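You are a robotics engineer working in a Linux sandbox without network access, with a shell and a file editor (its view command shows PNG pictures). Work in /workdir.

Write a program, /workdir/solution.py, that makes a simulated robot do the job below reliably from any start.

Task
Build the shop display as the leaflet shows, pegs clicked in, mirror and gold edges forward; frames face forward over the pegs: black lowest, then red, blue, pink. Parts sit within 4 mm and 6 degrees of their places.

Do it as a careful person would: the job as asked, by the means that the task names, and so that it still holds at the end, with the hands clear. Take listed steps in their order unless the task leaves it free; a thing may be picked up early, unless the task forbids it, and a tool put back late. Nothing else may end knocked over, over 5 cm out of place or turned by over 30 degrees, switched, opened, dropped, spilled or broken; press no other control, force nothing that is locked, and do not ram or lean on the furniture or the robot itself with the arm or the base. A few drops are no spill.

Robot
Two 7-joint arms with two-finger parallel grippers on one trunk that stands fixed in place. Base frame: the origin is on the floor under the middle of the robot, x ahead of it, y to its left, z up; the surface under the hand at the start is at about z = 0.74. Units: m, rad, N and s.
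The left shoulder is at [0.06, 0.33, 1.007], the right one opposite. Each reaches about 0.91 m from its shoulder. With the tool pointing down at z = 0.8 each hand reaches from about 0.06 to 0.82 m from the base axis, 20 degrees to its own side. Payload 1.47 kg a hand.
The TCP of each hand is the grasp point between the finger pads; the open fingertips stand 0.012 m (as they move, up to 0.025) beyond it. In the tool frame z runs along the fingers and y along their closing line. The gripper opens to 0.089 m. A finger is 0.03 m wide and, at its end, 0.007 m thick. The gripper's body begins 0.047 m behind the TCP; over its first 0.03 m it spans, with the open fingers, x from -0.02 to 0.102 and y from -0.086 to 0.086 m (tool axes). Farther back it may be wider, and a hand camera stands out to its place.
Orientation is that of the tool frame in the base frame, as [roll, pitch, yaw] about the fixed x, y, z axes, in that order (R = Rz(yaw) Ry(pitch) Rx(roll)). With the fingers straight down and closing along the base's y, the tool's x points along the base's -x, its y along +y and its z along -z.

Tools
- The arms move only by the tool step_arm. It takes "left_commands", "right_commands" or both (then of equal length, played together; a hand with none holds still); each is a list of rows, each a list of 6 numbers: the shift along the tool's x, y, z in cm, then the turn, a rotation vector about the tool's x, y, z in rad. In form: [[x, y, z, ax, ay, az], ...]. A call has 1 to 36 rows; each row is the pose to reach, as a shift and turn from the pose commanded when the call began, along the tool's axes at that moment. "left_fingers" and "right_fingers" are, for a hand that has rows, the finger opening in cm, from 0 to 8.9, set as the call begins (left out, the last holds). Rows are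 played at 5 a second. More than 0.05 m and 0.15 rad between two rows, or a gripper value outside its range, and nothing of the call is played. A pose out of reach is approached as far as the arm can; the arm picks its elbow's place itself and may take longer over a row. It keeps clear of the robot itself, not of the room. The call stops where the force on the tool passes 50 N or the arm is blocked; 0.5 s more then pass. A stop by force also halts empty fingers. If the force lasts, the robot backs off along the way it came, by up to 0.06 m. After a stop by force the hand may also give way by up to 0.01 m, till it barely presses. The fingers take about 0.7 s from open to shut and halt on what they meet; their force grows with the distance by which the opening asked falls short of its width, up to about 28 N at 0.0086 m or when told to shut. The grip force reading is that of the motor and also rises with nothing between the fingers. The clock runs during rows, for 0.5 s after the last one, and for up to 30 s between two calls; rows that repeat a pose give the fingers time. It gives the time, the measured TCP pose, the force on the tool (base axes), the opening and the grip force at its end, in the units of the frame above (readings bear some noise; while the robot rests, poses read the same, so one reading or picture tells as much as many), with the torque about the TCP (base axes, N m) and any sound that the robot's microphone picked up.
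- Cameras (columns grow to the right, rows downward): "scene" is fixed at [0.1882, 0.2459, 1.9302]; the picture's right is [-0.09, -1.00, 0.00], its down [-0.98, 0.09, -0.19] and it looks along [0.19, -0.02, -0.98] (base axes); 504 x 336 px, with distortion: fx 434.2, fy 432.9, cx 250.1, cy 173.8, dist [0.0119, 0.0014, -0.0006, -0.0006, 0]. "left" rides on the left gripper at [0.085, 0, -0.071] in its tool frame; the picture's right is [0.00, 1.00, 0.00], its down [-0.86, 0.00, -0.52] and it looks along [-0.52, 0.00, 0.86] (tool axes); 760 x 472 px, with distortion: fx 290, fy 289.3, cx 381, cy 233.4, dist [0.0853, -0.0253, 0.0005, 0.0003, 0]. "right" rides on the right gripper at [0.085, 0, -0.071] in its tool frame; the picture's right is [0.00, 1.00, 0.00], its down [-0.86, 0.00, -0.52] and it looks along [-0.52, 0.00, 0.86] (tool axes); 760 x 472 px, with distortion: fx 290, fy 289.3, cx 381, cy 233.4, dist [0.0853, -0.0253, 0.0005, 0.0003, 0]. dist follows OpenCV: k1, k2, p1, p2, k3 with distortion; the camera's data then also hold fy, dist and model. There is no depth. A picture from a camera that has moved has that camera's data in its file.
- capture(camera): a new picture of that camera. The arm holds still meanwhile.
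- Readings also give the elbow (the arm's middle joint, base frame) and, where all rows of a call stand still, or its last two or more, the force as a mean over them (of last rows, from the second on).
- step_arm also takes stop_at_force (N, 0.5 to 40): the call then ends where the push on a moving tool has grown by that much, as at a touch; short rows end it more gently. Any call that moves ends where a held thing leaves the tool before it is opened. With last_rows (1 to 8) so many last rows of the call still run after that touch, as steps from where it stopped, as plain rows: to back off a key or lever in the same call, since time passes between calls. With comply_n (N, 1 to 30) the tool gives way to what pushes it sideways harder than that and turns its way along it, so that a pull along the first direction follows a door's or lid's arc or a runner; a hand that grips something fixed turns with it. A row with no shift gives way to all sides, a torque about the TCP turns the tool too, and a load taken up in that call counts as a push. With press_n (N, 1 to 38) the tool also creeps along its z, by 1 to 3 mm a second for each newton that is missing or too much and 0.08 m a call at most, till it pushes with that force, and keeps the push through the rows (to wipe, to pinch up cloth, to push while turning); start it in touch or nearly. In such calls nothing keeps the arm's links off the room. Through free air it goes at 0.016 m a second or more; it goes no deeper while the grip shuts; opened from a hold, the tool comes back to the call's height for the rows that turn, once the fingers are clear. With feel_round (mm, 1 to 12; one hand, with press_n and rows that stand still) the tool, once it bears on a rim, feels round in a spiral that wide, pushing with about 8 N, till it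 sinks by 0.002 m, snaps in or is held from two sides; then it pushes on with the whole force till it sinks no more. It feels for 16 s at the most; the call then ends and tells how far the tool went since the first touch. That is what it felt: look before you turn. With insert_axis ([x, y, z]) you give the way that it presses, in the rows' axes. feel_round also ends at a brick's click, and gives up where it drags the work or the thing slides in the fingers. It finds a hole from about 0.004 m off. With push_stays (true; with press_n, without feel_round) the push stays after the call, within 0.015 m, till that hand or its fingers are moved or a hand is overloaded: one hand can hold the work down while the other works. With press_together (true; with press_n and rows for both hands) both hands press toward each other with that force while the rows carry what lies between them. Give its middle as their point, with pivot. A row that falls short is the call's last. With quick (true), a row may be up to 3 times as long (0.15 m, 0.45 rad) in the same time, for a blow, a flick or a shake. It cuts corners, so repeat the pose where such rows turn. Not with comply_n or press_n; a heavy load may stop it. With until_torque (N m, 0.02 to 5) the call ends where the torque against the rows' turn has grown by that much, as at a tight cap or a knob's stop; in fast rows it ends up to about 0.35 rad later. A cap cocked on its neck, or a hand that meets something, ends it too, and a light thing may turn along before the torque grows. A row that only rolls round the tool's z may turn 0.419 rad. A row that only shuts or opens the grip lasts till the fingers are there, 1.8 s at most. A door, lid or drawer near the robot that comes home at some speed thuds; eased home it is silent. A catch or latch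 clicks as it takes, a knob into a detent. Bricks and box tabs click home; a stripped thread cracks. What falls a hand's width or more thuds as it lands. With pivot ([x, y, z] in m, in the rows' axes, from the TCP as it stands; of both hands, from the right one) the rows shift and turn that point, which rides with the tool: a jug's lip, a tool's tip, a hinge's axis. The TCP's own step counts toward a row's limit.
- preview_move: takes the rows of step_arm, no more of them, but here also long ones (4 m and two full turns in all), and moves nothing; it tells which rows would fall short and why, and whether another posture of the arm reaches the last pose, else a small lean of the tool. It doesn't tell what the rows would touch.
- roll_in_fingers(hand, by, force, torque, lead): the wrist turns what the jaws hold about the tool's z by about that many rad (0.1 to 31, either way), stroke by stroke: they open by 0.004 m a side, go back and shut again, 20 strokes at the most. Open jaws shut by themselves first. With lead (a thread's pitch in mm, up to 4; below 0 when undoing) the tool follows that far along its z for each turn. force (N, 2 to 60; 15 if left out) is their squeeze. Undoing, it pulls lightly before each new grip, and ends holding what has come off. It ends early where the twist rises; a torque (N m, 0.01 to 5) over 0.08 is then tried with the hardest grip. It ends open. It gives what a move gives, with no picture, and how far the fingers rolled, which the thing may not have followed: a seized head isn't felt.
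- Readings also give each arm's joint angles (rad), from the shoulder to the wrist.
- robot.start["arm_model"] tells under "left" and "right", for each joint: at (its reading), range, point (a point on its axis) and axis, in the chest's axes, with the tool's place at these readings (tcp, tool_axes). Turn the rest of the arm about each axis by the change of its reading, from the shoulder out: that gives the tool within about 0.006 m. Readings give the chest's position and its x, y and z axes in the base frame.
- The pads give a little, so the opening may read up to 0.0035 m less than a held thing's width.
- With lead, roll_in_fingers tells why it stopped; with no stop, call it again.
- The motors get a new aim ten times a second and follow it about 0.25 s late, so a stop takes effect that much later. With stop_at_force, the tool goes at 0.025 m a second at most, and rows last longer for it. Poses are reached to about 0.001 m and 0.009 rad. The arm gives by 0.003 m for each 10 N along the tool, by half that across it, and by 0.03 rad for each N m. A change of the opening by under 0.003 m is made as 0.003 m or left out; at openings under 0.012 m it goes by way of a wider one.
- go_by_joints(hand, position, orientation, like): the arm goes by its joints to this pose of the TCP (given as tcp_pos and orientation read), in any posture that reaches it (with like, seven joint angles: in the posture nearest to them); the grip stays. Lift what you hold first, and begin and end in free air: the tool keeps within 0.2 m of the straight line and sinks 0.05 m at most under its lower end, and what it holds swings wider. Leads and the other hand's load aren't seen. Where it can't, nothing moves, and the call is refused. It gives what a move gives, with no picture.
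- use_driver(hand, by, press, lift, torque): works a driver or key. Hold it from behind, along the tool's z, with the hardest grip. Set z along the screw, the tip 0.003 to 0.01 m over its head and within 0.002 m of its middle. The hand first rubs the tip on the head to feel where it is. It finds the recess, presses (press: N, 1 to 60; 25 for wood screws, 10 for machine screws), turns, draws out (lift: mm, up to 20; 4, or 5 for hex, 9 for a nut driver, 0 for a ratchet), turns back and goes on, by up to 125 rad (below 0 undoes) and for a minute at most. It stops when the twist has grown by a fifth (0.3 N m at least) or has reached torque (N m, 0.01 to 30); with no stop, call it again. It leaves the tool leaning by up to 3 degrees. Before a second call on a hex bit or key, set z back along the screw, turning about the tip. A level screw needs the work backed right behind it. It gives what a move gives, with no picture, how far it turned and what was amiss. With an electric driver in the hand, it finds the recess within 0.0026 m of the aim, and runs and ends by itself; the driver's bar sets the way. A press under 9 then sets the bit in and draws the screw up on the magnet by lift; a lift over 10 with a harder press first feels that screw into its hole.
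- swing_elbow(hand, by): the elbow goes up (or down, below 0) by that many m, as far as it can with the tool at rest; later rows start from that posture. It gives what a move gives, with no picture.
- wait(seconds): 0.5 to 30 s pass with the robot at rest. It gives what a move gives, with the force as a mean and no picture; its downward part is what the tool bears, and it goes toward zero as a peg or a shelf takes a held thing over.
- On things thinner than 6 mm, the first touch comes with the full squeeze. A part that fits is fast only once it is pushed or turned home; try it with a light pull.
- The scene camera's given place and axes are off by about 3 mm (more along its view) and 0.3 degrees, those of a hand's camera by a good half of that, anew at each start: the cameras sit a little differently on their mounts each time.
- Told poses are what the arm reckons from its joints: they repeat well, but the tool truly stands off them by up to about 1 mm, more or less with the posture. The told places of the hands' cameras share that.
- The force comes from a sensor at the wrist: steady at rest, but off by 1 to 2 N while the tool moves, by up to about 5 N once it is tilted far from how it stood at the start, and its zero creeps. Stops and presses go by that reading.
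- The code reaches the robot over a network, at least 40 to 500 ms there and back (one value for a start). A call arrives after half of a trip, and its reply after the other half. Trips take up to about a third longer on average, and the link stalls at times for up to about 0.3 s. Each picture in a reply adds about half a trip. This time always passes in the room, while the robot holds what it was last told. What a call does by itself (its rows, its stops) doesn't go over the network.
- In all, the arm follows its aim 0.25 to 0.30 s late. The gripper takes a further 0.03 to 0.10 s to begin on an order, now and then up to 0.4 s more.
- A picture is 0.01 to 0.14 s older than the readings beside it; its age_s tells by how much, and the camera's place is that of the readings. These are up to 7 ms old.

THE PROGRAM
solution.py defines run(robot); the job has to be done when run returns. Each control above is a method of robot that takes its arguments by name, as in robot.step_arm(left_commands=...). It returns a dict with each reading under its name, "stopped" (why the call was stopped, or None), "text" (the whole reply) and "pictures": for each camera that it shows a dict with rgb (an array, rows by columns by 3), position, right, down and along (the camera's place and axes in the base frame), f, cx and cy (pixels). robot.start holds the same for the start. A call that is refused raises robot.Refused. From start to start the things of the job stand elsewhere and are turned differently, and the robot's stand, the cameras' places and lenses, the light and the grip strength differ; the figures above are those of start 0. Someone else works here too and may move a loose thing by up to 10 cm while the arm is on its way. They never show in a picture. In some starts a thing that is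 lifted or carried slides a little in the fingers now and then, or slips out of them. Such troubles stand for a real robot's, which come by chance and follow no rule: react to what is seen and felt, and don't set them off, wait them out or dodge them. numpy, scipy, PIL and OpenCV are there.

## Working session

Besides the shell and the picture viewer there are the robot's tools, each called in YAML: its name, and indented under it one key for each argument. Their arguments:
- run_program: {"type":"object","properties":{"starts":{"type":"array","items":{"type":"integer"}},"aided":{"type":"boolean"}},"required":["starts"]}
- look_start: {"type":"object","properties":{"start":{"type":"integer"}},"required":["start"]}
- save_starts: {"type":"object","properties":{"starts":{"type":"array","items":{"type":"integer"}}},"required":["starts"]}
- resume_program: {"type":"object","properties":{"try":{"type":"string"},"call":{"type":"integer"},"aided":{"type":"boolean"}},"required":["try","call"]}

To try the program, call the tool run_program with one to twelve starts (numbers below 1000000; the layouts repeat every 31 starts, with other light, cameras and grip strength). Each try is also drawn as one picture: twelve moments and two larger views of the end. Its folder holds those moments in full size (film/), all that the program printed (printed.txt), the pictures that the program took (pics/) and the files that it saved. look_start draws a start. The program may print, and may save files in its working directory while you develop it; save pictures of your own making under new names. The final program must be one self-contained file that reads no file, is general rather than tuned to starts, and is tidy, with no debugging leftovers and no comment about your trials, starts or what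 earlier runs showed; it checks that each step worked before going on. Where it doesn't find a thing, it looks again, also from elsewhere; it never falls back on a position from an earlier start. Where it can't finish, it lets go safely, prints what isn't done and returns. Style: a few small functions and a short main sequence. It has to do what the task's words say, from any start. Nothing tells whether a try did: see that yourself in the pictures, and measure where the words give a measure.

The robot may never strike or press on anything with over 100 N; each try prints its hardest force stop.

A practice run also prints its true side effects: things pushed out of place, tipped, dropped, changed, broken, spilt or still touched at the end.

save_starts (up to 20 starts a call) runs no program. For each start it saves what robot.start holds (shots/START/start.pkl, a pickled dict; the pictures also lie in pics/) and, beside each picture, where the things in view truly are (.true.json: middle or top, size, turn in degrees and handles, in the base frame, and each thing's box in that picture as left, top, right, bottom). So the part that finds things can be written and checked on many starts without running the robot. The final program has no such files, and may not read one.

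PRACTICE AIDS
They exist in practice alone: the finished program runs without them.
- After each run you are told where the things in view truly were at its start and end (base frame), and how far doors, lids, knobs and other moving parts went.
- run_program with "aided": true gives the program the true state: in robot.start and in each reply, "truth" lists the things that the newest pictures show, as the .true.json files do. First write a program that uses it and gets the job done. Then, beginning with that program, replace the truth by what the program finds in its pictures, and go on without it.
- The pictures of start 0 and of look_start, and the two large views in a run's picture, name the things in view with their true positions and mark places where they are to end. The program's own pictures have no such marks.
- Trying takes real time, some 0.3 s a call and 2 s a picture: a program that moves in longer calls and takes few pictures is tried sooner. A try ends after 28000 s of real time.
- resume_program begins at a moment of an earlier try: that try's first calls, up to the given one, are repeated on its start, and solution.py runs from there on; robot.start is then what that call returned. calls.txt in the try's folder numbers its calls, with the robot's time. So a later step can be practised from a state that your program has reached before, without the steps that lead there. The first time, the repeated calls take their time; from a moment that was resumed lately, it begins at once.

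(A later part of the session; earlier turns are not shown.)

run_program:
  starts: [1,6,9,11,2,25,17,15,10,3,27,7]
  aided: true

```text
start 1: the program ran to its end; ended at 32 s after 23 calls; force stops 0; side effects: none; picture: runs/009_start1/film.png
truly, at the start (base frame, m): display plinth middle [0.479, 0.133, 0.75], turned -95.0 degrees; stepped side panel middle [0.608, 0.356, 0.819], turned 6.0 degrees; stepped side panel middle [0.613, 0.308, 0.819], turned 6.0 degrees; display shelf middle [0.463, 0.567, 0.754], turned -103.0 degrees; display frame middle [0.521, -0.322, 0.763], turned -173.0 degrees; display shelf middle [0.539, 0.55, 0.754], turned -103.0 degrees; display frame middle [0.38, -0.242, 0.763], turned -85.0 degrees; display shelf middle [0.616, 0.533, 0.754], turned -103.0 degrees; display frame middle [0.65, -0.215, 0.763], turned -79.0 degrees; display shelf middle [0.692, 0.516, 0.754], turned -103.0 degrees; display frame middle [0.432, -0.194, 0.763], turned -91.0 degrees; mirror panel middle [0.595, -0.004, 0.8], turned 0.0 degrees; header sign middle [0.716, 0.16, 0.76], turned -146.0 degrees; name plate middle [0.595, -0.076, 0.763], turned 0.0 degrees; nose peg middle [0.556, -0.161, 0.746], turned 142.0 degrees; nose peg middle [0.499, -0.117, 0.746], turned 2.0 degrees
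truly, at the end (base frame, m): display plinth middle [0.395, 0.178, 0.749], turned -96.0 degrees; stepped side panel middle [0.608, 0.356, 0.819], turned 6.0 degrees; stepped side panel middle [0.613, 0.308, 0.819], turned 6.0 degrees; display shelf middle [0.463, 0.567, 0.754], turned -103.0 degrees; display frame middle [0.521, -0.322, 0.763], turned -173.0 degrees; display shelf middle [0.539, 0.55, 0.754], turned -103.0 degrees; display frame middle [0.38, -0.242, 0.763], turned -85.0 degrees; display shelf middle [0.616, 0.533, 0.754], turned -103.0 degrees; display frame middle [0.65, -0.215, 0.763], turned -79.0 degrees; display shelf middle [0.692, 0.516, 0.754], turned -103.0 degrees; display frame middle [0.432, -0.194, 0.763], turned -91.0 degrees; mirror panel middle [0.595, -0.004, 0.8], turned 0.0 degrees; header sign middle [0.716, 0.16, 0.76], turned -146.0 degrees; name plate middle [0.595, -0.076, 0.763], turned 0.0 degrees; nose peg middle [0.556, -0.161, 0.746], turned 142.0 degrees; nose peg middle [0.499, -0.117, 0.746], turned 2.0 degrees

start 6: the program ran to its end; ended at 80 s after 73 calls; force stops 0; side effects: none; picture: runs/009_start6/film.png
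truly, at the start (base frame, m): display plinth middle [0.413, 0.2, 0.75], turned -90.0 degrees; stepped side panel middle [0.441, 0.393, 0.819], turned -9.0 degrees; stepped side panel middle [0.433, 0.346, 0.819], turned -9.0 degrees; display shelf middle [0.325, 0.578, 0.754], turned -99.0 degrees; display frame middle [0.427, -0.15, 0.763], turned 81.0 degrees; display shelf middle [0.402, 0.565, 0.754], turned -99.0 degrees; display frame middle [0.215, -0.109, 0.763], turned -96.0 degrees; display shelf middle [0.479, 0.553, 0.754], turned -99.0 degrees; display frame middle [0.517, -0.16, 0.763], turned -81.0 degrees; display shelf middle [0.556, 0.54, 0.754], turned -99.0 degrees; display frame middle [0.278, -0.149, 0.763], turned -109.0 degrees; mirror panel middle [0.469, 0.053, 0.8], turned -4.0 degrees; header sign middle [0.466, 0.017, 0.766], turned -4.0 degrees; name plate middle [0.464, -0.019, 0.763], turned -4.0 degrees; nose peg middle [0.342, -0.249, 0.746], turned 117.0 degrees; nose peg middle [0.24, 0.274, 0.746], turned 63.0 degrees
truly, at the end (base frame, m): display plinth middle [0.413, 0.2, 0.75], turned -90.0 degrees; stepped side panel middle [0.441, 0.393, 0.819], turned -9.0 degrees; stepped side panel middle [0.433, 0.346, 0.819], turned -9.0 degrees; display shelf middle [0.325, 0.578, 0.754], turned -99.0 degrees; display frame middle [0.427, -0.15, 0.763], turned 81.0 degrees; display shelf middle [0.402, 0.565, 0.754], turned -99.0 degrees; display frame middle [0.215, -0.109, 0.763], turned -96.0 degrees; display shelf middle [0.479, 0.553, 0.754], turned -99.0 degrees; display frame middle [0.506, -0.161, 0.763], turned -76.0 degrees; display shelf middle [0.556, 0.54, 0.754], turned -99.0 degrees; display frame middle [0.278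, -0.149, 0.763], turned -109.0 degrees; mirror panel middle [0.469, 0.053, 0.8], turned -4.0 degrees; header sign middle [0.466, 0.017, 0.766], turned -4.0 degrees; name plate middle [0.464, -0.019, 0.763], turned -4.0 degrees; nose peg middle [0.342, -0.249, 0.746], turned 117.0 degrees; nose peg middle [0.24, 0.274, 0.746], turned 63.0 degrees

start 9: the program ran to its end; ended at 111 s after 53 calls; force stops 0; side effects: none; picture: runs/009_start9/film.png
truly, at the start (base frame, m): display plinth middle [0.502, 0.213, 0.75], turned -90.0 degrees; stepped side panel middle [0.587, 0.424, 0.819], turned 0.0 degrees; stepped side panel middle [0.587, 0.376, 0.819], turned 0.0 degrees; display shelf middle [0.366, 0.57, 0.754], turned -85.0 degrees; display frame middle [0.54, -0.188, 0.763], turned -73.0 degrees; display shelf middle [0.444, 0.577, 0.754], turned -85.0 degrees; display frame middle [0.362, -0.163, 0.763], turned -126.0 degrees; display shelf middle [0.522, 0.583, 0.754], turned -85.0 degrees; display frame middle [0.65, -0.191, 0.763], turned -117.0 degrees; display shelf middle [0.599, 0.59, 0.754], turned -85.0 degrees; display frame middle [0.438, -0.17, 0.763], turned -85.0 degrees; mirror panel middle [0.527, 0.036, 0.8], turned -2.0 degrees; header sign middle [0.75, -0.084, 0.76], turned 55.0 degrees; name plate middle [0.524, -0.036, 0.763], turned -2.0 degrees; nose peg middle [0.308, 0.095, 0.746], turned -95.0 degrees; nose peg middle [0.338, 0.15, 0.746], turned -23.0 degrees
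truly, at the end (base frame, m): display plinth middle [0.502, 0.213, 0.75], turned -90.0 degrees; stepped side panel middle [0.587, 0.424, 0.819], turned 0.0 degrees; stepped side panel middle [0.587, 0.376, 0.819], turned 0.0 degrees; display shelf middle [0.366, 0.57, 0.754], turned -85.0 degrees; display frame middle [0.54, -0.188, 0.763], turned -73.0 degrees; display shelf middle [0.447, 0.577, 0.754], turned -87.0 degrees; display frame middle [0.362, -0.163, 0.763], turned -126.0 degrees; display shelf middle [0.522, 0.583, 0.754], turned -85.0 degrees; display frame middle [0.65, -0.191, 0.763], turned -117.0 degrees; display shelf middle [0.599, 0.59, 0.754], turned -85.0 degrees; display frame middle [0.438, -0.17, 0.763], turned -85.0 degrees; mirror panel middle [0.527, 0.036, 0.8], turned -2.0 degrees; header sign middle [0.75, -0.084, 0.76], turned 55.0 degrees; name plate middle [0.524, -0.036, 0.763], turned -2.0 degrees; nose peg middle [0.435, 0.576, 0.764], turned 46.0 degrees; nose peg middle [0.338, 0.15, 0.746], turned -23.0 degrees

start 11: the program ran to its end; ended at 85 s after 53 calls; force stops 0; side effects: none; picture: runs/009_start11/film.png
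truly, at the start (base frame, m): display plinth middle [0.563, 0.15, 0.75], turned -90.0 degrees; stepped side panel middle [0.577, 0.334, 0.819], turned -5.0 degrees; stepped side panel middle [0.573, 0.286, 0.819], turned -5.0 degrees; display shelf middle [0.39, 0.518, 0.754], turned -99.0 degrees; display frame middle [0.619, -0.313, 0.763], turned 91.0 degrees; display shelf middle [0.467, 0.506, 0.754], turned -99.0 degrees; display frame middle [0.42, -0.192, 0.763], turned -94.0 degrees; display shelf middle [0.544, 0.494, 0.754], turned -99.0 degrees; display frame middle [0.761, -0.111, 0.763], turned -93.0 degrees; display shelf middle [0.621, 0.482, 0.754], turned -99.0 degrees; display frame middle [0.535, -0.258, 0.763], turned -117.0 degrees; mirror panel middle [0.595, -0.004, 0.8], turned 0.0 degrees; header sign middle [0.795, 0.153, 0.76], turned -115.0 degrees; name plate middle [0.595, -0.076, 0.763], turned 0.0 degrees; nose peg middle [0.485, -0.126, 0.746], turned 82.0 degrees; nose peg middle [0.602, -0.174, 0.746], turned 35.0 degrees
truly, at the end (base frame, m): display plinth middle [0.563, 0.15, 0.75], turned -90.0 degrees; stepped side panel middle [0.577, 0.334, 0.819], turned -5.0 degrees; stepped side panel middle [0.573, 0.286, 0.819], turned -5.0 degrees; display shelf middle [0.39, 0.518, 0.754], turned -99.0 degrees; display frame middle [0.619, -0.313, 0.763], turned 91.0 degrees; display shelf middle [0.47, 0.506, 0.754], turned -102.0 degrees; display frame middle [0.42, -0.192, 0.763], turned -94.0 degrees; display shelf middle [0.544, 0.494, 0.754], turned -99.0 degrees; display frame middle [0.761, -0.111, 0.763], turned -93.0 degrees; display shelf middle [0.621, 0.482, 0.754], turned -99.0 degrees; display frame middle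 [0.535, -0.258, 0.763], turned -117.0 degrees; mirror panel middle [0.595, -0.004, 0.8], turned 0.0 degrees; header sign middle [0.795, 0.153, 0.76], turned -115.0 degrees; name plate middle [0.595, -0.076, 0.763], turned 0.0 degrees; nose peg middle [0.485, -0.126, 0.746], turned 82.0 degrees; nose peg middle [0.46, 0.509, 0.764], turned 42.0 degrees

start 2: the program ran to its end; ended at 144 s after 100 calls; force stops 0; side effects: none; picture: runs/009_start2/film.png
truly, at the start (base frame, m): display plinth middle [0.463, 0.25, 0.75], turned -90.0 degrees; stepped side panel middle [0.448, 0.437, 0.819], turned 2.0 degrees; stepped side panel middle [0.449, 0.389, 0.819], turned 2.0 degrees; display shelf middle [0.406, 0.585, 0.754], turned -96.0 degrees; display frame middle [0.477, -0.208, 0.763], turned -108.0 degrees; display shelf middle [0.483, 0.577, 0.754], turned -96.0 degrees; display frame middle [0.3, -0.118, 0.763], turned -85.0 degrees; display shelf middle [0.561, 0.569, 0.754], turned -96.0 degrees; display frame middle [0.596, -0.13, 0.763], turned -66.0 degrees; display shelf middle [0.638, 0.561, 0.754], turned -96.0 degrees; display frame middle [0.379, -0.148, 0.763], turned -114.0 degrees; mirror panel middle [0.495, 0.096, 0.8], turned 0.0 degrees; header sign middle [0.739, 0.13, 0.76], turned 71.0 degrees; name plate middle [0.495, 0.024, 0.763], turned 0.0 degrees; nose peg middle [0.246, 0.258, 0.746], turned -136.0 degrees; nose peg middle [0.509, -0.017, 0.746], turned 66.0 degrees
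truly, at the end (base frame, m): display plinth middle [0.46, 0.249, 0.75], turned -92.0 degrees; stepped side panel middle [0.472, 0.327, 0.823], turned -2.0 degrees; stepped side panel middle [0.467, 0.171, 0.823], turned -2.0 degrees; display shelf middle [0.383, 0.252, 0.784], turned -92.0 degrees; display frame middle [0.477, -0.208, 0.763], turned -108.0 degrees; display shelf middle [0.421, 0.25, 0.815], turned -91.0 degrees; display frame middle [0.3, -0.118, 0.763], turned -85.0 degrees; display shelf middle [0.561, 0.569, 0.754], turned -96.0 degrees; display frame middle [0.596, -0.13, 0.763], turned -66.0 degrees; display shelf middle [0.638, 0.561, 0.754], turned -96.0 degrees; display frame middle [0.379, -0.148, 0.763], turned -114.0 degrees; mirror panel middle [0.495, 0.096, 0.8], turned 0.0 degrees; header sign middle [0.739, 0.13, 0.76], turned 71.0 degrees; name plate middle [0.495, 0.024, 0.763], turned 0.0 degrees; nose peg middle [0.246, 0.258, 0.746], turned -136.0 degrees; nose peg middle [0.509, -0.017, 0.746], turned 66.0 degrees

start 25: the program ran to its end; ended at 149 s after 99 calls; force stops 0; side effects: none; picture: runs/009_start25/film.png
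truly, at the start (base frame, m): display plinth middle [0.563, 0.25, 0.75], turned -90.0 degrees; stepped side panel middle [0.631, 0.453, 0.819], turned 4.0 degrees; stepped side panel middle [0.634, 0.405, 0.819], turned 4.0 degrees; display shelf middle [0.39, 0.61, 0.754], turned -88.0 degrees; display frame middle [0.761, -0.011, 0.763], turned 11.0 degrees; display shelf middle [0.468, 0.612, 0.754], turned -88.0 degrees; display frame middle [0.412, -0.122, 0.763], turned -85.0 degrees; display shelf middle [0.546, 0.615, 0.754], turned -88.0 degrees; display frame middle [0.718, -0.114, 0.763], turned -105.0 degrees; display shelf middle [0.624, 0.617, 0.754], turned -88.0 degrees; display frame middle [0.492, -0.091, 0.763], turned -111.0 degrees; mirror panel middle [0.572, 0.11, 0.8], turned 2.0 degrees; header sign middle [0.78, 0.171, 0.76], turned 141.0 degrees; name plate middle [0.574, 0.038, 0.763], turned 2.0 degrees; nose peg middle [0.398, 0.255, 0.746], turned 23.0 degrees; nose peg middle [0.474, -0.202, 0.746], turned -78.0 degrees
truly, at the end (base frame, m): display plinth middle [0.563, 0.25, 0.75], turned -90.0 degrees; stepped side panel middle [0.572, 0.328, 0.823], turned 0.0 degrees; stepped side panel middle [0.572, 0.172, 0.823], turned 0.0 degrees; display shelf middle [0.486, 0.25, 0.784], turned -90.0 degrees; display frame middle [0.761, -0.011, 0.763], turned 11.0 degrees; display shelf middle [0.536, 0.25, 0.812], turned -90.0 degrees; display frame middle [0.412, -0.122, 0.763], turned -85.0 degrees; display shelf middle [0.546, 0.615, 0.754], turned -88.0 degrees; display frame middle [0.718, -0.114, 0.763], turned -105.0 degrees; display shelf middle [0.624, 0.617, 0.754], turned -88.0 degrees; display frame middle [0.492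, -0.091, 0.763], turned -111.0 degrees; mirror panel middle [0.572, 0.11, 0.8], turned 2.0 degrees; header sign middle [0.78, 0.171, 0.76], turned 141.0 degrees; name plate middle [0.574, 0.038, 0.763], turned 2.0 degrees; nose peg middle [0.398, 0.255, 0.746], turned 23.0 degrees; nose peg middle [0.474, -0.202, 0.746], turned -78.0 degrees

start 17: the program ran to its end; ended at 89 s after 56 calls; force stops 0; side effects: none; picture: runs/009_start17/film.png
truly, at the start (base frame, m): display plinth middle [0.463, 0.15, 0.75], turned -90.0 degrees; stepped side panel middle [0.508, 0.347, 0.819], turned -1.0 degrees; stepped side panel middle [0.507, 0.299, 0.819], turned -1.0 degrees; display shelf middle [0.408, 0.556, 0.754], turned -108.0 degrees; display frame middle [0.689, -0.204, 0.763], turned 81.0 degrees; display shelf middle [0.482, 0.532, 0.754], turned -108.0 degrees; display frame middle [0.437, -0.248, 0.763], turned -89.0 degrees; display shelf middle [0.557, 0.508, 0.754], turned -108.0 degrees; display frame middle [0.56, -0.235, 0.763], turned -116.0 degrees; display shelf middle [0.631, 0.484, 0.754], turned -108.0 degrees; display frame middle [0.389, -0.192, 0.763], turned -89.0 degrees; mirror panel middle [0.516, 0.012, 0.8], turned 1.0 degrees; header sign middle [0.722, 0.022, 0.76], turned -80.0 degrees; name plate middle [0.518, -0.06, 0.763], turned 1.0 degrees; nose peg middle [0.295, 0.097, 0.746], turned -176.0 degrees; nose peg middle [0.351, -0.139, 0.746], turned 61.0 degrees
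truly, at the end (base frame, m): display plinth middle [0.462, 0.148, 0.75], turned -90.0 degrees; stepped side panel middle [0.508, 0.347, 0.819], turned -1.0 degrees; stepped side panel middle [0.507, 0.299, 0.819], turned -1.0 degrees; display shelf middle [0.408, 0.556, 0.754], turned -108.0 degrees; display frame middle [0.689, -0.204, 0.763], turned 81.0 degrees; display shelf middle [0.482, 0.532, 0.754], turned -108.0 degrees; display frame middle [0.437, -0.248, 0.763], turned -89.0 degrees; display shelf middle [0.557, 0.508, 0.754], turned -108.0 degrees; display frame middle [0.56, -0.235, 0.763], turned -116.0 degrees; display shelf middle [0.631, 0.484, 0.754], turned -108.0 degrees; display frame middle [0.389, -0.192, 0.763], turned -89.0 degrees; mirror panel middle [0.516, 0.012, 0.8], turned 1.0 degrees; header sign middle [0.722, 0.022, 0.76], turned -80.0 degrees; nose peg middle [0.351, -0.139, 0.746], turned 61.0 degrees; nose peg middle [0.249, -0.02, 0.746], turned 23.0 degrees; nose peg middle [0.296, -0.237, 0.746], turned 61.0 degrees

start 15: the program ran to its end; ended at 35 s after 23 calls; force stops 0; side effects: none; picture: runs/009_start15/film.png
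truly, at the start (base frame, m): display plinth middle [0.659, 0.302, 0.75], turned -89.0 degrees; stepped side panel middle [0.698, 0.505, 0.819], turned 0.0 degrees; stepped side panel middle [0.698, 0.457, 0.819], turned 0.0 degrees; display shelf middle [0.591, 0.66, 0.754], turned -93.0 degrees; display frame middle [0.694, -0.07, 0.763], turned 75.0 degrees; display shelf middle [0.669, 0.656, 0.754], turned -93.0 degrees; display frame middle [0.508, -0.108, 0.763], turned -114.0 degrees; display shelf middle [0.747, 0.651, 0.754], turned -93.0 degrees; display frame middle [0.8, -0.053, 0.763], turned -61.0 degrees; display shelf middle [0.825, 0.647, 0.754], turned -93.0 degrees; display frame middle [0.587, -0.063, 0.763], turned -102.0 degrees; mirror panel middle [0.722, 0.122, 0.8], turned -3.0 degrees; header sign middle [0.726, 0.173, 0.76], turned -175.0 degrees; name plate middle [0.719, 0.05, 0.763], turned -3.0 degrees; nose peg middle [0.478, 0.015, 0.746], turned -17.0 degrees; nose peg middle [0.595, 0.118, 0.762], turned -114.0 degrees
truly, at the end (base frame, m): display plinth middle [0.659, 0.302, 0.75], turned -89.0 degrees; stepped side panel middle [0.698, 0.505, 0.819], turned 0.0 degrees; stepped side panel middle [0.698, 0.457, 0.819], turned 0.0 degrees; display shelf middle [0.591, 0.66, 0.754], turned -93.0 degrees; display frame middle [0.694, -0.07, 0.763], turned 75.0 degrees; display shelf middle [0.669, 0.656, 0.754], turned -93.0 degrees; display frame middle [0.508, -0.108, 0.763], turned -114.0 degrees; display shelf middle [0.737, 0.651, 0.754], turned -93.0 degrees; display frame middle [0.8, -0.053, 0.763], turned -61.0 degrees; display shelf middle [0.785, 0.649, 0.754], turned -93.0 degrees; display frame middle [0.587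, -0.063, 0.763], turned -102.0 degrees; mirror panel middle [0.722, 0.122, 0.8], turned -3.0 degrees; header sign middle [0.726, 0.173, 0.76], turned -175.0 degrees; name plate middle [0.719, 0.05, 0.763], turned -3.0 degrees; nose peg middle [0.478, 0.015, 0.746], turned -17.0 degrees; nose peg middle [0.595, 0.118, 0.762], turned -114.0 degrees

start 10: the program ran to its end; ended at 46 s after 28 calls; force stops 0; side effects: wj header is still touched; picture: runs/009_start10/film.png
truly, at the start (base frame, m): display plinth middle [0.604, 0.257, 0.75], turned -84.0 degrees; stepped side panel middle [0.614, 0.462, 0.819], turned -4.0 degrees; stepped side panel middle [0.61, 0.414, 0.819], turned -4.0 degrees; display shelf middle [0.446, 0.618, 0.754], turned -87.0 degrees; display frame middle [0.6, -0.111, 0.763], turned -106.0 degrees; display shelf middle [0.524, 0.623, 0.754], turned -87.0 degrees; display frame middle [0.45, -0.104, 0.763], turned -111.0 degrees; display shelf middle [0.602, 0.627, 0.754], turned -87.0 degrees; display frame middle [0.706, -0.088, 0.763], turned -94.0 degrees; display shelf middle [0.68, 0.631, 0.754], turned -87.0 degrees; display frame middle [0.526, -0.12, 0.763], turned -92.0 degrees; mirror panel middle [0.666, 0.092, 0.8], turned -3.0 degrees; header sign middle [0.861, -0.028, 0.76], turned -87.0 degrees; name plate middle [0.661, 0.021, 0.763], turned -3.0 degrees; nose peg middle [0.428, 0.27, 0.746], turned -106.0 degrees; nose peg middle [0.744, -0.063, 0.746], turned -81.0 degrees
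truly, at the end (base frame, m): display plinth middle [0.604, 0.257, 0.75], turned -84.0 degrees; stepped side panel middle [0.614, 0.462, 0.819], turned -4.0 degrees; stepped side panel middle [0.61, 0.414, 0.819], turned -4.0 degrees; display shelf middle [0.446, 0.618, 0.754], turned -87.0 degrees; display frame middle [0.6, -0.111, 0.763], turned -106.0 degrees; display shelf middle [0.524, 0.623, 0.754], turned -87.0 degrees; display frame middle [0.45, -0.104, 0.763], turned -111.0 degrees; display shelf middle [0.602, 0.627, 0.754], turned -87.0 degrees; display frame middle [0.706, -0.088, 0.763], turned -94.0 degrees; display shelf middle [0.68, 0.631, 0.754], turned -87.0 degrees; display frame middle [0.526, -0.12, 0.763], turned -92.0 degrees; mirror panel middle [0.666, 0.092, 0.8], turned -3.0 degrees; header sign middle [0.417, -0.001, 0.96], turned -87.0 degrees; name plate middle [0.661, 0.021, 0.763], turned -3.0 degrees; nose peg middle [0.744, -0.063, 0.746], turned -81.0 degrees; nose peg middle [0.682, -0.189, 0.746], turned 25.0 degrees

start 3: the program ran to its end; ended at 44 s after 28 calls; force stops 0; side effects: wj show blue is still touched; wj show blue arm a is still touched; picture: runs/009_start3/film.png
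truly, at the start (base frame, m): display plinth middle [0.71, 0.147, 0.75], turned -92.0 degrees; stepped side panel middle [0.678, 0.336, 0.819], turned -4.0 degrees; stepped side panel middle [0.675, 0.288, 0.819], turned -4.0 degrees; display shelf middle [0.489, 0.512, 0.754], turned -99.0 degrees; display frame middle [0.445, -0.13, 0.763], turned -68.0 degrees; display shelf middle [0.566, 0.501, 0.754], turned -99.0 degrees; display frame middle [0.523, -0.231, 0.763], turned -91.0 degrees; display shelf middle [0.644, 0.489, 0.754], turned -99.0 degrees; display frame middle [0.856, -0.095, 0.763], turned -97.0 degrees; display shelf middle [0.721, 0.477, 0.754], turned -99.0 degrees; display frame middle [0.573, -0.204, 0.763], turned -106.0 degrees; mirror panel middle [0.694, -0.02, 0.8], turned 2.0 degrees; header sign middle [0.651, -0.243, 0.76], turned 76.0 degrees; name plate middle [0.696, -0.092, 0.763], turned 2.0 degrees; nose peg middle [0.892, 0.12, 0.746], turned -93.0 degrees; nose peg middle [0.513, 0.258, 0.746], turned -48.0 degrees
truly, at the end (base frame, m): display plinth middle [0.71, 0.147, 0.75], turned -92.0 degrees; stepped side panel middle [0.678, 0.336, 0.819], turned -4.0 degrees; stepped side panel middle [0.675, 0.288, 0.819], turned -4.0 degrees; display shelf middle [0.489, 0.512, 0.754], turned -99.0 degrees; display frame middle [0.445, -0.13, 0.763], turned -68.0 degrees; display shelf middle [0.566, 0.501, 0.754], turned -99.0 degrees; display frame middle [0.523, -0.231, 0.763], turned -91.0 degrees; display shelf middle [0.644, 0.489, 0.754], turned -99.0 degrees; display frame middle [0.424, 0.0, 0.964], turned -97.0 degrees; display shelf middle [0.721, 0.477, 0.754], turned -99.0 degrees; display frame middle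 [0.573, -0.204, 0.763], turned -106.0 degrees; mirror panel middle [0.694, -0.02, 0.8], turned 2.0 degrees; header sign middle [0.651, -0.243, 0.76], turned 76.0 degrees; name plate middle [0.696, -0.092, 0.763], turned 2.0 degrees; nose peg middle [0.513, 0.258, 0.746], turned -48.0 degrees; nose peg middle [0.481, 0.196, 0.746], turned -163.0 degrees

start 27: the program ran to its end; ended at 50 s after 28 calls; force stops 0; side effects: wj header is still touched; picture: runs/009_start27/film.png
truly, at the start (base frame, m): display plinth middle [0.518, 0.201, 0.75], turned -85.0 degrees; stepped side panel middle [0.532, 0.392, 0.819], turned -1.0 degrees; stepped side panel middle [0.531, 0.344, 0.819], turned -1.0 degrees; display shelf middle [0.431, 0.578, 0.754], turned -90.0 degrees; display frame middle [0.523, -0.123, 0.763], turned 81.0 degrees; display shelf middle [0.509, 0.578, 0.754], turned -90.0 degrees; display frame middle [0.335, -0.135, 0.763], turned -94.0 degrees; display shelf middle [0.587, 0.579, 0.754], turned -90.0 degrees; display frame middle [0.594, -0.15, 0.763], turned -97.0 degrees; display shelf middle [0.665, 0.579, 0.754], turned -90.0 degrees; display frame middle [0.464, -0.156, 0.763], turned -94.0 degrees; mirror panel middle [0.537, 0.054, 0.8], turned -2.0 degrees; header sign middle [0.767, 0.005, 0.76], turned 89.0 degrees; name plate middle [0.535, -0.018, 0.763], turned -2.0 degrees; nose peg middle [0.343, 0.21, 0.746], turned 10.0 degrees; nose peg middle [0.3, 0.162, 0.746], turned -172.0 degrees
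truly, at the end (base frame, m): display plinth middle [0.518, 0.201, 0.75], turned -85.0 degrees; stepped side panel middle [0.532, 0.392, 0.819], turned -1.0 degrees; stepped side panel middle [0.531, 0.344, 0.819], turned -1.0 degrees; display shelf middle [0.431, 0.578, 0.754], turned -90.0 degrees; display frame middle [0.523, -0.123, 0.763], turned 81.0 degrees; display shelf middle [0.509, 0.578, 0.754], turned -90.0 degrees; display frame middle [0.335, -0.135, 0.763], turned -94.0 degrees; display shelf middle [0.587, 0.579, 0.754], turned -90.0 degrees; display frame middle [0.594, -0.15, 0.763], turned -97.0 degrees; display shelf middle [0.665, 0.579, 0.754], turned -90.0 degrees; display frame middle [0.464, -0.156, 0.763], turned -94.0 degrees; mirror panel middle [0.537, 0.054, 0.8], turned -2.0 degrees; header sign middle [0.42, 0.0, 0.969], turned 89.0 degrees; name plate middle [0.535, -0.018, 0.763], turned -2.0 degrees; nose peg middle [0.343, 0.21, 0.746], turned 10.0 degrees; nose peg middle [0.3, 0.162, 0.746], turned -172.0 degrees

start 7: the program ran to its end; ended at 66 s after 43 calls; force stops 0; side effects: none; picture: runs/009_start7/film.png
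truly, at the start (base frame, m): display plinth middle [0.726, 0.08, 0.75], turned 84.0 degrees; stepped side panel middle [0.717, 0.316, 0.819], turned 2.0 degrees; stepped side panel middle [0.719, 0.268, 0.819], turned 2.0 degrees; display shelf middle [0.499, 0.464, 0.754], turned -88.0 degrees; display frame middle [0.653, -0.264, 0.763], turned -77.0 degrees; display shelf middle [0.577, 0.466, 0.754], turned -88.0 degrees; display frame middle [0.51, -0.242, 0.763], turned -100.0 degrees; display shelf middle [0.655, 0.468, 0.754], turned -88.0 degrees; display frame middle [0.76, -0.3, 0.763], turned -84.0 degrees; display shelf middle [0.733, 0.47, 0.754], turned -88.0 degrees; display frame middle [0.58, -0.255, 0.763], turned -108.0 degrees; mirror panel middle [0.655, -0.063, 0.8], turned 1.0 degrees; header sign middle [0.713, -0.25, 0.76], turned 88.0 degrees; name plate middle [0.657, -0.135, 0.763], turned 1.0 degrees; nose peg middle [0.526, 0.035, 0.746], turned 162.0 degrees; nose peg middle [0.906, -0.145, 0.746], turned 83.0 degrees
truly, at the end (base frame, m): display plinth middle [0.726, 0.08, 0.75], turned 84.0 degrees; stepped side panel middle [0.717, 0.316, 0.819], turned 2.0 degrees; stepped side panel middle [0.719, 0.268, 0.819], turned 2.0 degrees; display shelf middle [0.499, 0.464, 0.754], turned -88.0 degrees; display frame middle [0.653, -0.264, 0.763], turned -77.0 degrees; display shelf middle [0.577, 0.466, 0.754], turned -88.0 degrees; display frame middle [0.51, -0.242, 0.763], turned -100.0 degrees; display shelf middle [0.655, 0.468, 0.754], turned -88.0 degrees; display frame middle [0.76, -0.3, 0.763], turned -84.0 degrees; display shelf middle [0.733, 0.47, 0.754], turned -88.0 degrees; display frame middle [0.58, -0.255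, 0.763], turned -108.0 degrees; mirror panel middle [0.655, -0.063, 0.8], turned 1.0 degrees; header sign middle [0.713, -0.25, 0.76], turned 88.0 degrees; name plate middle [0.657, -0.135, 0.763], turned 1.0 degrees; nose peg middle [0.526, 0.035, 0.746], turned 162.0 degrees; nose peg middle [0.906, -0.145, 0.746], turned 83.0 degrees
```

```bash
cd /workdir; ls runs | tail -20; cat dev/lib0.py dev/kin.py
```

```text
004_start6
005_start6
006_start6
007_start6
008_start0
008_start2
008_start4
008_start6
009_start1
009_start10
009_start11
009_start15
009_start17
009_start2
009_start25
009_start27
009_start3
009_start6
009_start7
009_start9
import numpy as np, cv2, math, os, pickle
from scipy.spatial.transform import Rotation as Rot

DOWN = np.diag([-1.0, 1.0, -1.0])
CAM_AT = np.array([0.085, 0, -0.071])
def rz(a): return Rot.from_euler('z', a).as_matrix()
def ry(a): return Rot.from_euler('y', a).as_matrix()
def rx(a): return Rot.from_euler('x', a).as_matrix()

class Arm:
    def __init__(self, bot, side):
        self.bot, self.side = bot, side
    @property
    def p(self): return np.array(self.bot.last[self.side + '_tcp_pos'])
    @property
    def R(self): return Rot.from_euler('xyz', self.bot.last[self.side + '_orientation']).as_matrix()
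    @property
    def force(self): return np.array(self.bot.last[self.side + '_force'])
    @property
    def width(self): return self.bot.last[self.side + '_gripper_width']
    @property
    def q(self): return np.array(self.bot.last[self.side + '_joint angles'])
    def rows(self, p, R, step=0.04, turn=0.13):
        d = self.R.T @ (np.array(p) - self.p); w = Rot.from_matrix(self.R.T @ R).as_rotvec()
        n = max(1, math.ceil(max(np.linalg.norm(d) / step, np.linalg.norm(w) / turn)))
        return [list(map(float, np.r_[d * 100, w] * k / n)) for k in range(1, n + 1)]
    def step(self, rows, fingers=None, **kw):
        kw[self.side + '_commands'] = rows
        if fingers is not None: kw[self.side + '_fingers'] = fingers * 100
        return self.bot.call('step_arm', **kw)
    def move(self, p, R=None, fingers=None, step=0.04, turn=0.13, **kw):
        R = self.R if R is None else R
        while True:
            rows = self.rows(p, R, step, turn)
            r = self.step(rows[:36], fingers, **kw)
            if len(rows) <= 36 or r['stopped']: return r
    def grip(self, w, n=4):
        return self.step([[0.0] * 6] * n, w)
    def look(self):
        return self.bot.robot.capture(camera=self.side)['pictures'][self.side]

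class Bot:
    def __init__(self, robot):
        self.robot, self.last = robot, robot.start
        self.left, self.right = Arm(self, 'left'), Arm(self, 'right')
    def call(self, name, **kw):
        r = getattr(self.robot, name)(**kw)
        self.last = {**self.last, **r}
        if r['stopped']: print('   stopped:', r['stopped'])
        return r

def cam_pose(target, dist, tilt, yaw=0.0):
    """tool pose whose camera looks at target; tilt = angle of view from the vertical"""
    R = rz(yaw) @ ry(-(tilt - 0.5455)) @ DOWN
    along = R @ np.array([-0.519, 0, 0.855])
    return np.array(target) - dist * along - R @ CAM_AT, R
def skew(a):
    return np.array([[0, -a[2], a[1]], [a[2], 0, -a[0]], [-a[1], a[0], 0]])

class Chain:
    def __init__(self, start, side):
        m = start['arm_model'][side]
        chest = np.array(start['chest position'])
        self.at, self.axis = np.array(m['at']), np.array(m['axis'])
        self.axis /= np.linalg.norm(self.axis, axis=1)[:, None]
        self.point = np.array(m['point']) + chest
        self.tcp, self.tool = np.array(m['tcp']) + chest, Rot.from_matrix(np.array(m['tool_axes']).T).as_matrix()
        self.low, self.high = np.array(m['range']).T
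    def forward(self, q):
        n = len(q)
        R, t = np.tile(np.eye(3), (n, 1, 1)), np.zeros((n, 3))
        points, axes = np.empty((n, 7, 3)), np.empty((n, 7, 3))
        for j in range(7):
            points[:, j], axes[:, j] = R @ self.point[j] + t, R @ self.axis[j]
            a, K = (q[:, j] - self.at[j])[:, None, None], skew(self.axis[j])
            R = R @ (np.eye(3) + np.sin(a) * K + (1 - np.cos(a)) * (K @ K))
            t = points[:, j] - R @ self.point[j]
        return R @ self.tcp + t, R @ self.tool, points, axes
    def solve(self, p, R, q, rounds=40):
        """Joint angles for each pose, from the guesses q; elbow kept up, joints kept off their ends."""
        q = np.array(q, float)
        rest = np.array([1.1, -0.3, -0.7, 2.0, 0, 1.3, 0]); pull = np.array([0, 1, 0.5, 0, 0.3, 0, 0])
        for k in range(rounds):
            t, M, points, axes = self.forward(q)
            e = np.c_[p - t, 0.3 * Rot.from_matrix(R @ M.transpose(0, 2, 1)).as_rotvec()]
            J = np.concatenate([np.cross(axes, t[:, None] - points), 0.3 * axes], 2).transpose(0, 2, 1)
            inv = J.transpose(0, 2, 1) @ np.linalg.inv(J @ J.transpose(0, 2, 1) + 2e-4 * np.eye(6))
            drift = 0.15 * pull * (rest - q) * (k < rounds - 10)
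            dq = (inv @ (e - (J @ drift[..., None])[..., 0])[..., None])[..., 0] + drift
            q += dq / np.maximum(1, np.abs(dq).max(1, keepdims=True) / 0.4)
            q[:, :6] = np.clip(q[:, :6], self.low[:6] + 0.1, self.high[:6] - 0.1)
        q[:, 6] = (q[:, 6] + np.pi) % (2 * np.pi) - np.pi
        return q, np.linalg.norm(e, axis=1)

Q0 = np.array([1.1, -0.3, -0.7, 2.0, 0, 1.3, -2.5])
def frame(z, y):
    z = np.array(z, float); z /= np.linalg.norm(z); y = np.array(y, float); y -= z * (y @ z); y /= np.linalg.norm(y)
    return np.array([np.cross(y, z), y, z]).T
def jump(A, p, R):
    c = Chain(A.bot.robot.start, A.side)
    q, e = c.solve(np.array([p], float), np.array([R]), [Q0])
    t0 = A.bot.last['clock']
    r = A.bot.call('go_by_joints', hand=A.side, position=list(map(float, p)), orientation=list(map(float, Rot.from_matrix(R).as_euler('xyz'))), like=list(map(float, q[0])))
    print('jump', A.side, np.round(q[0], 2), np.round(e, 4), '->', A.q, A.p, round(r['clock'] - t0, 1), notes(r))
    return r
def notes(r):
    return [l for l in r['text'].split('\n') if not l.startswith(('left_', 'right_', 'chest', 'clock', 'left joints', 'right joints'))]
```

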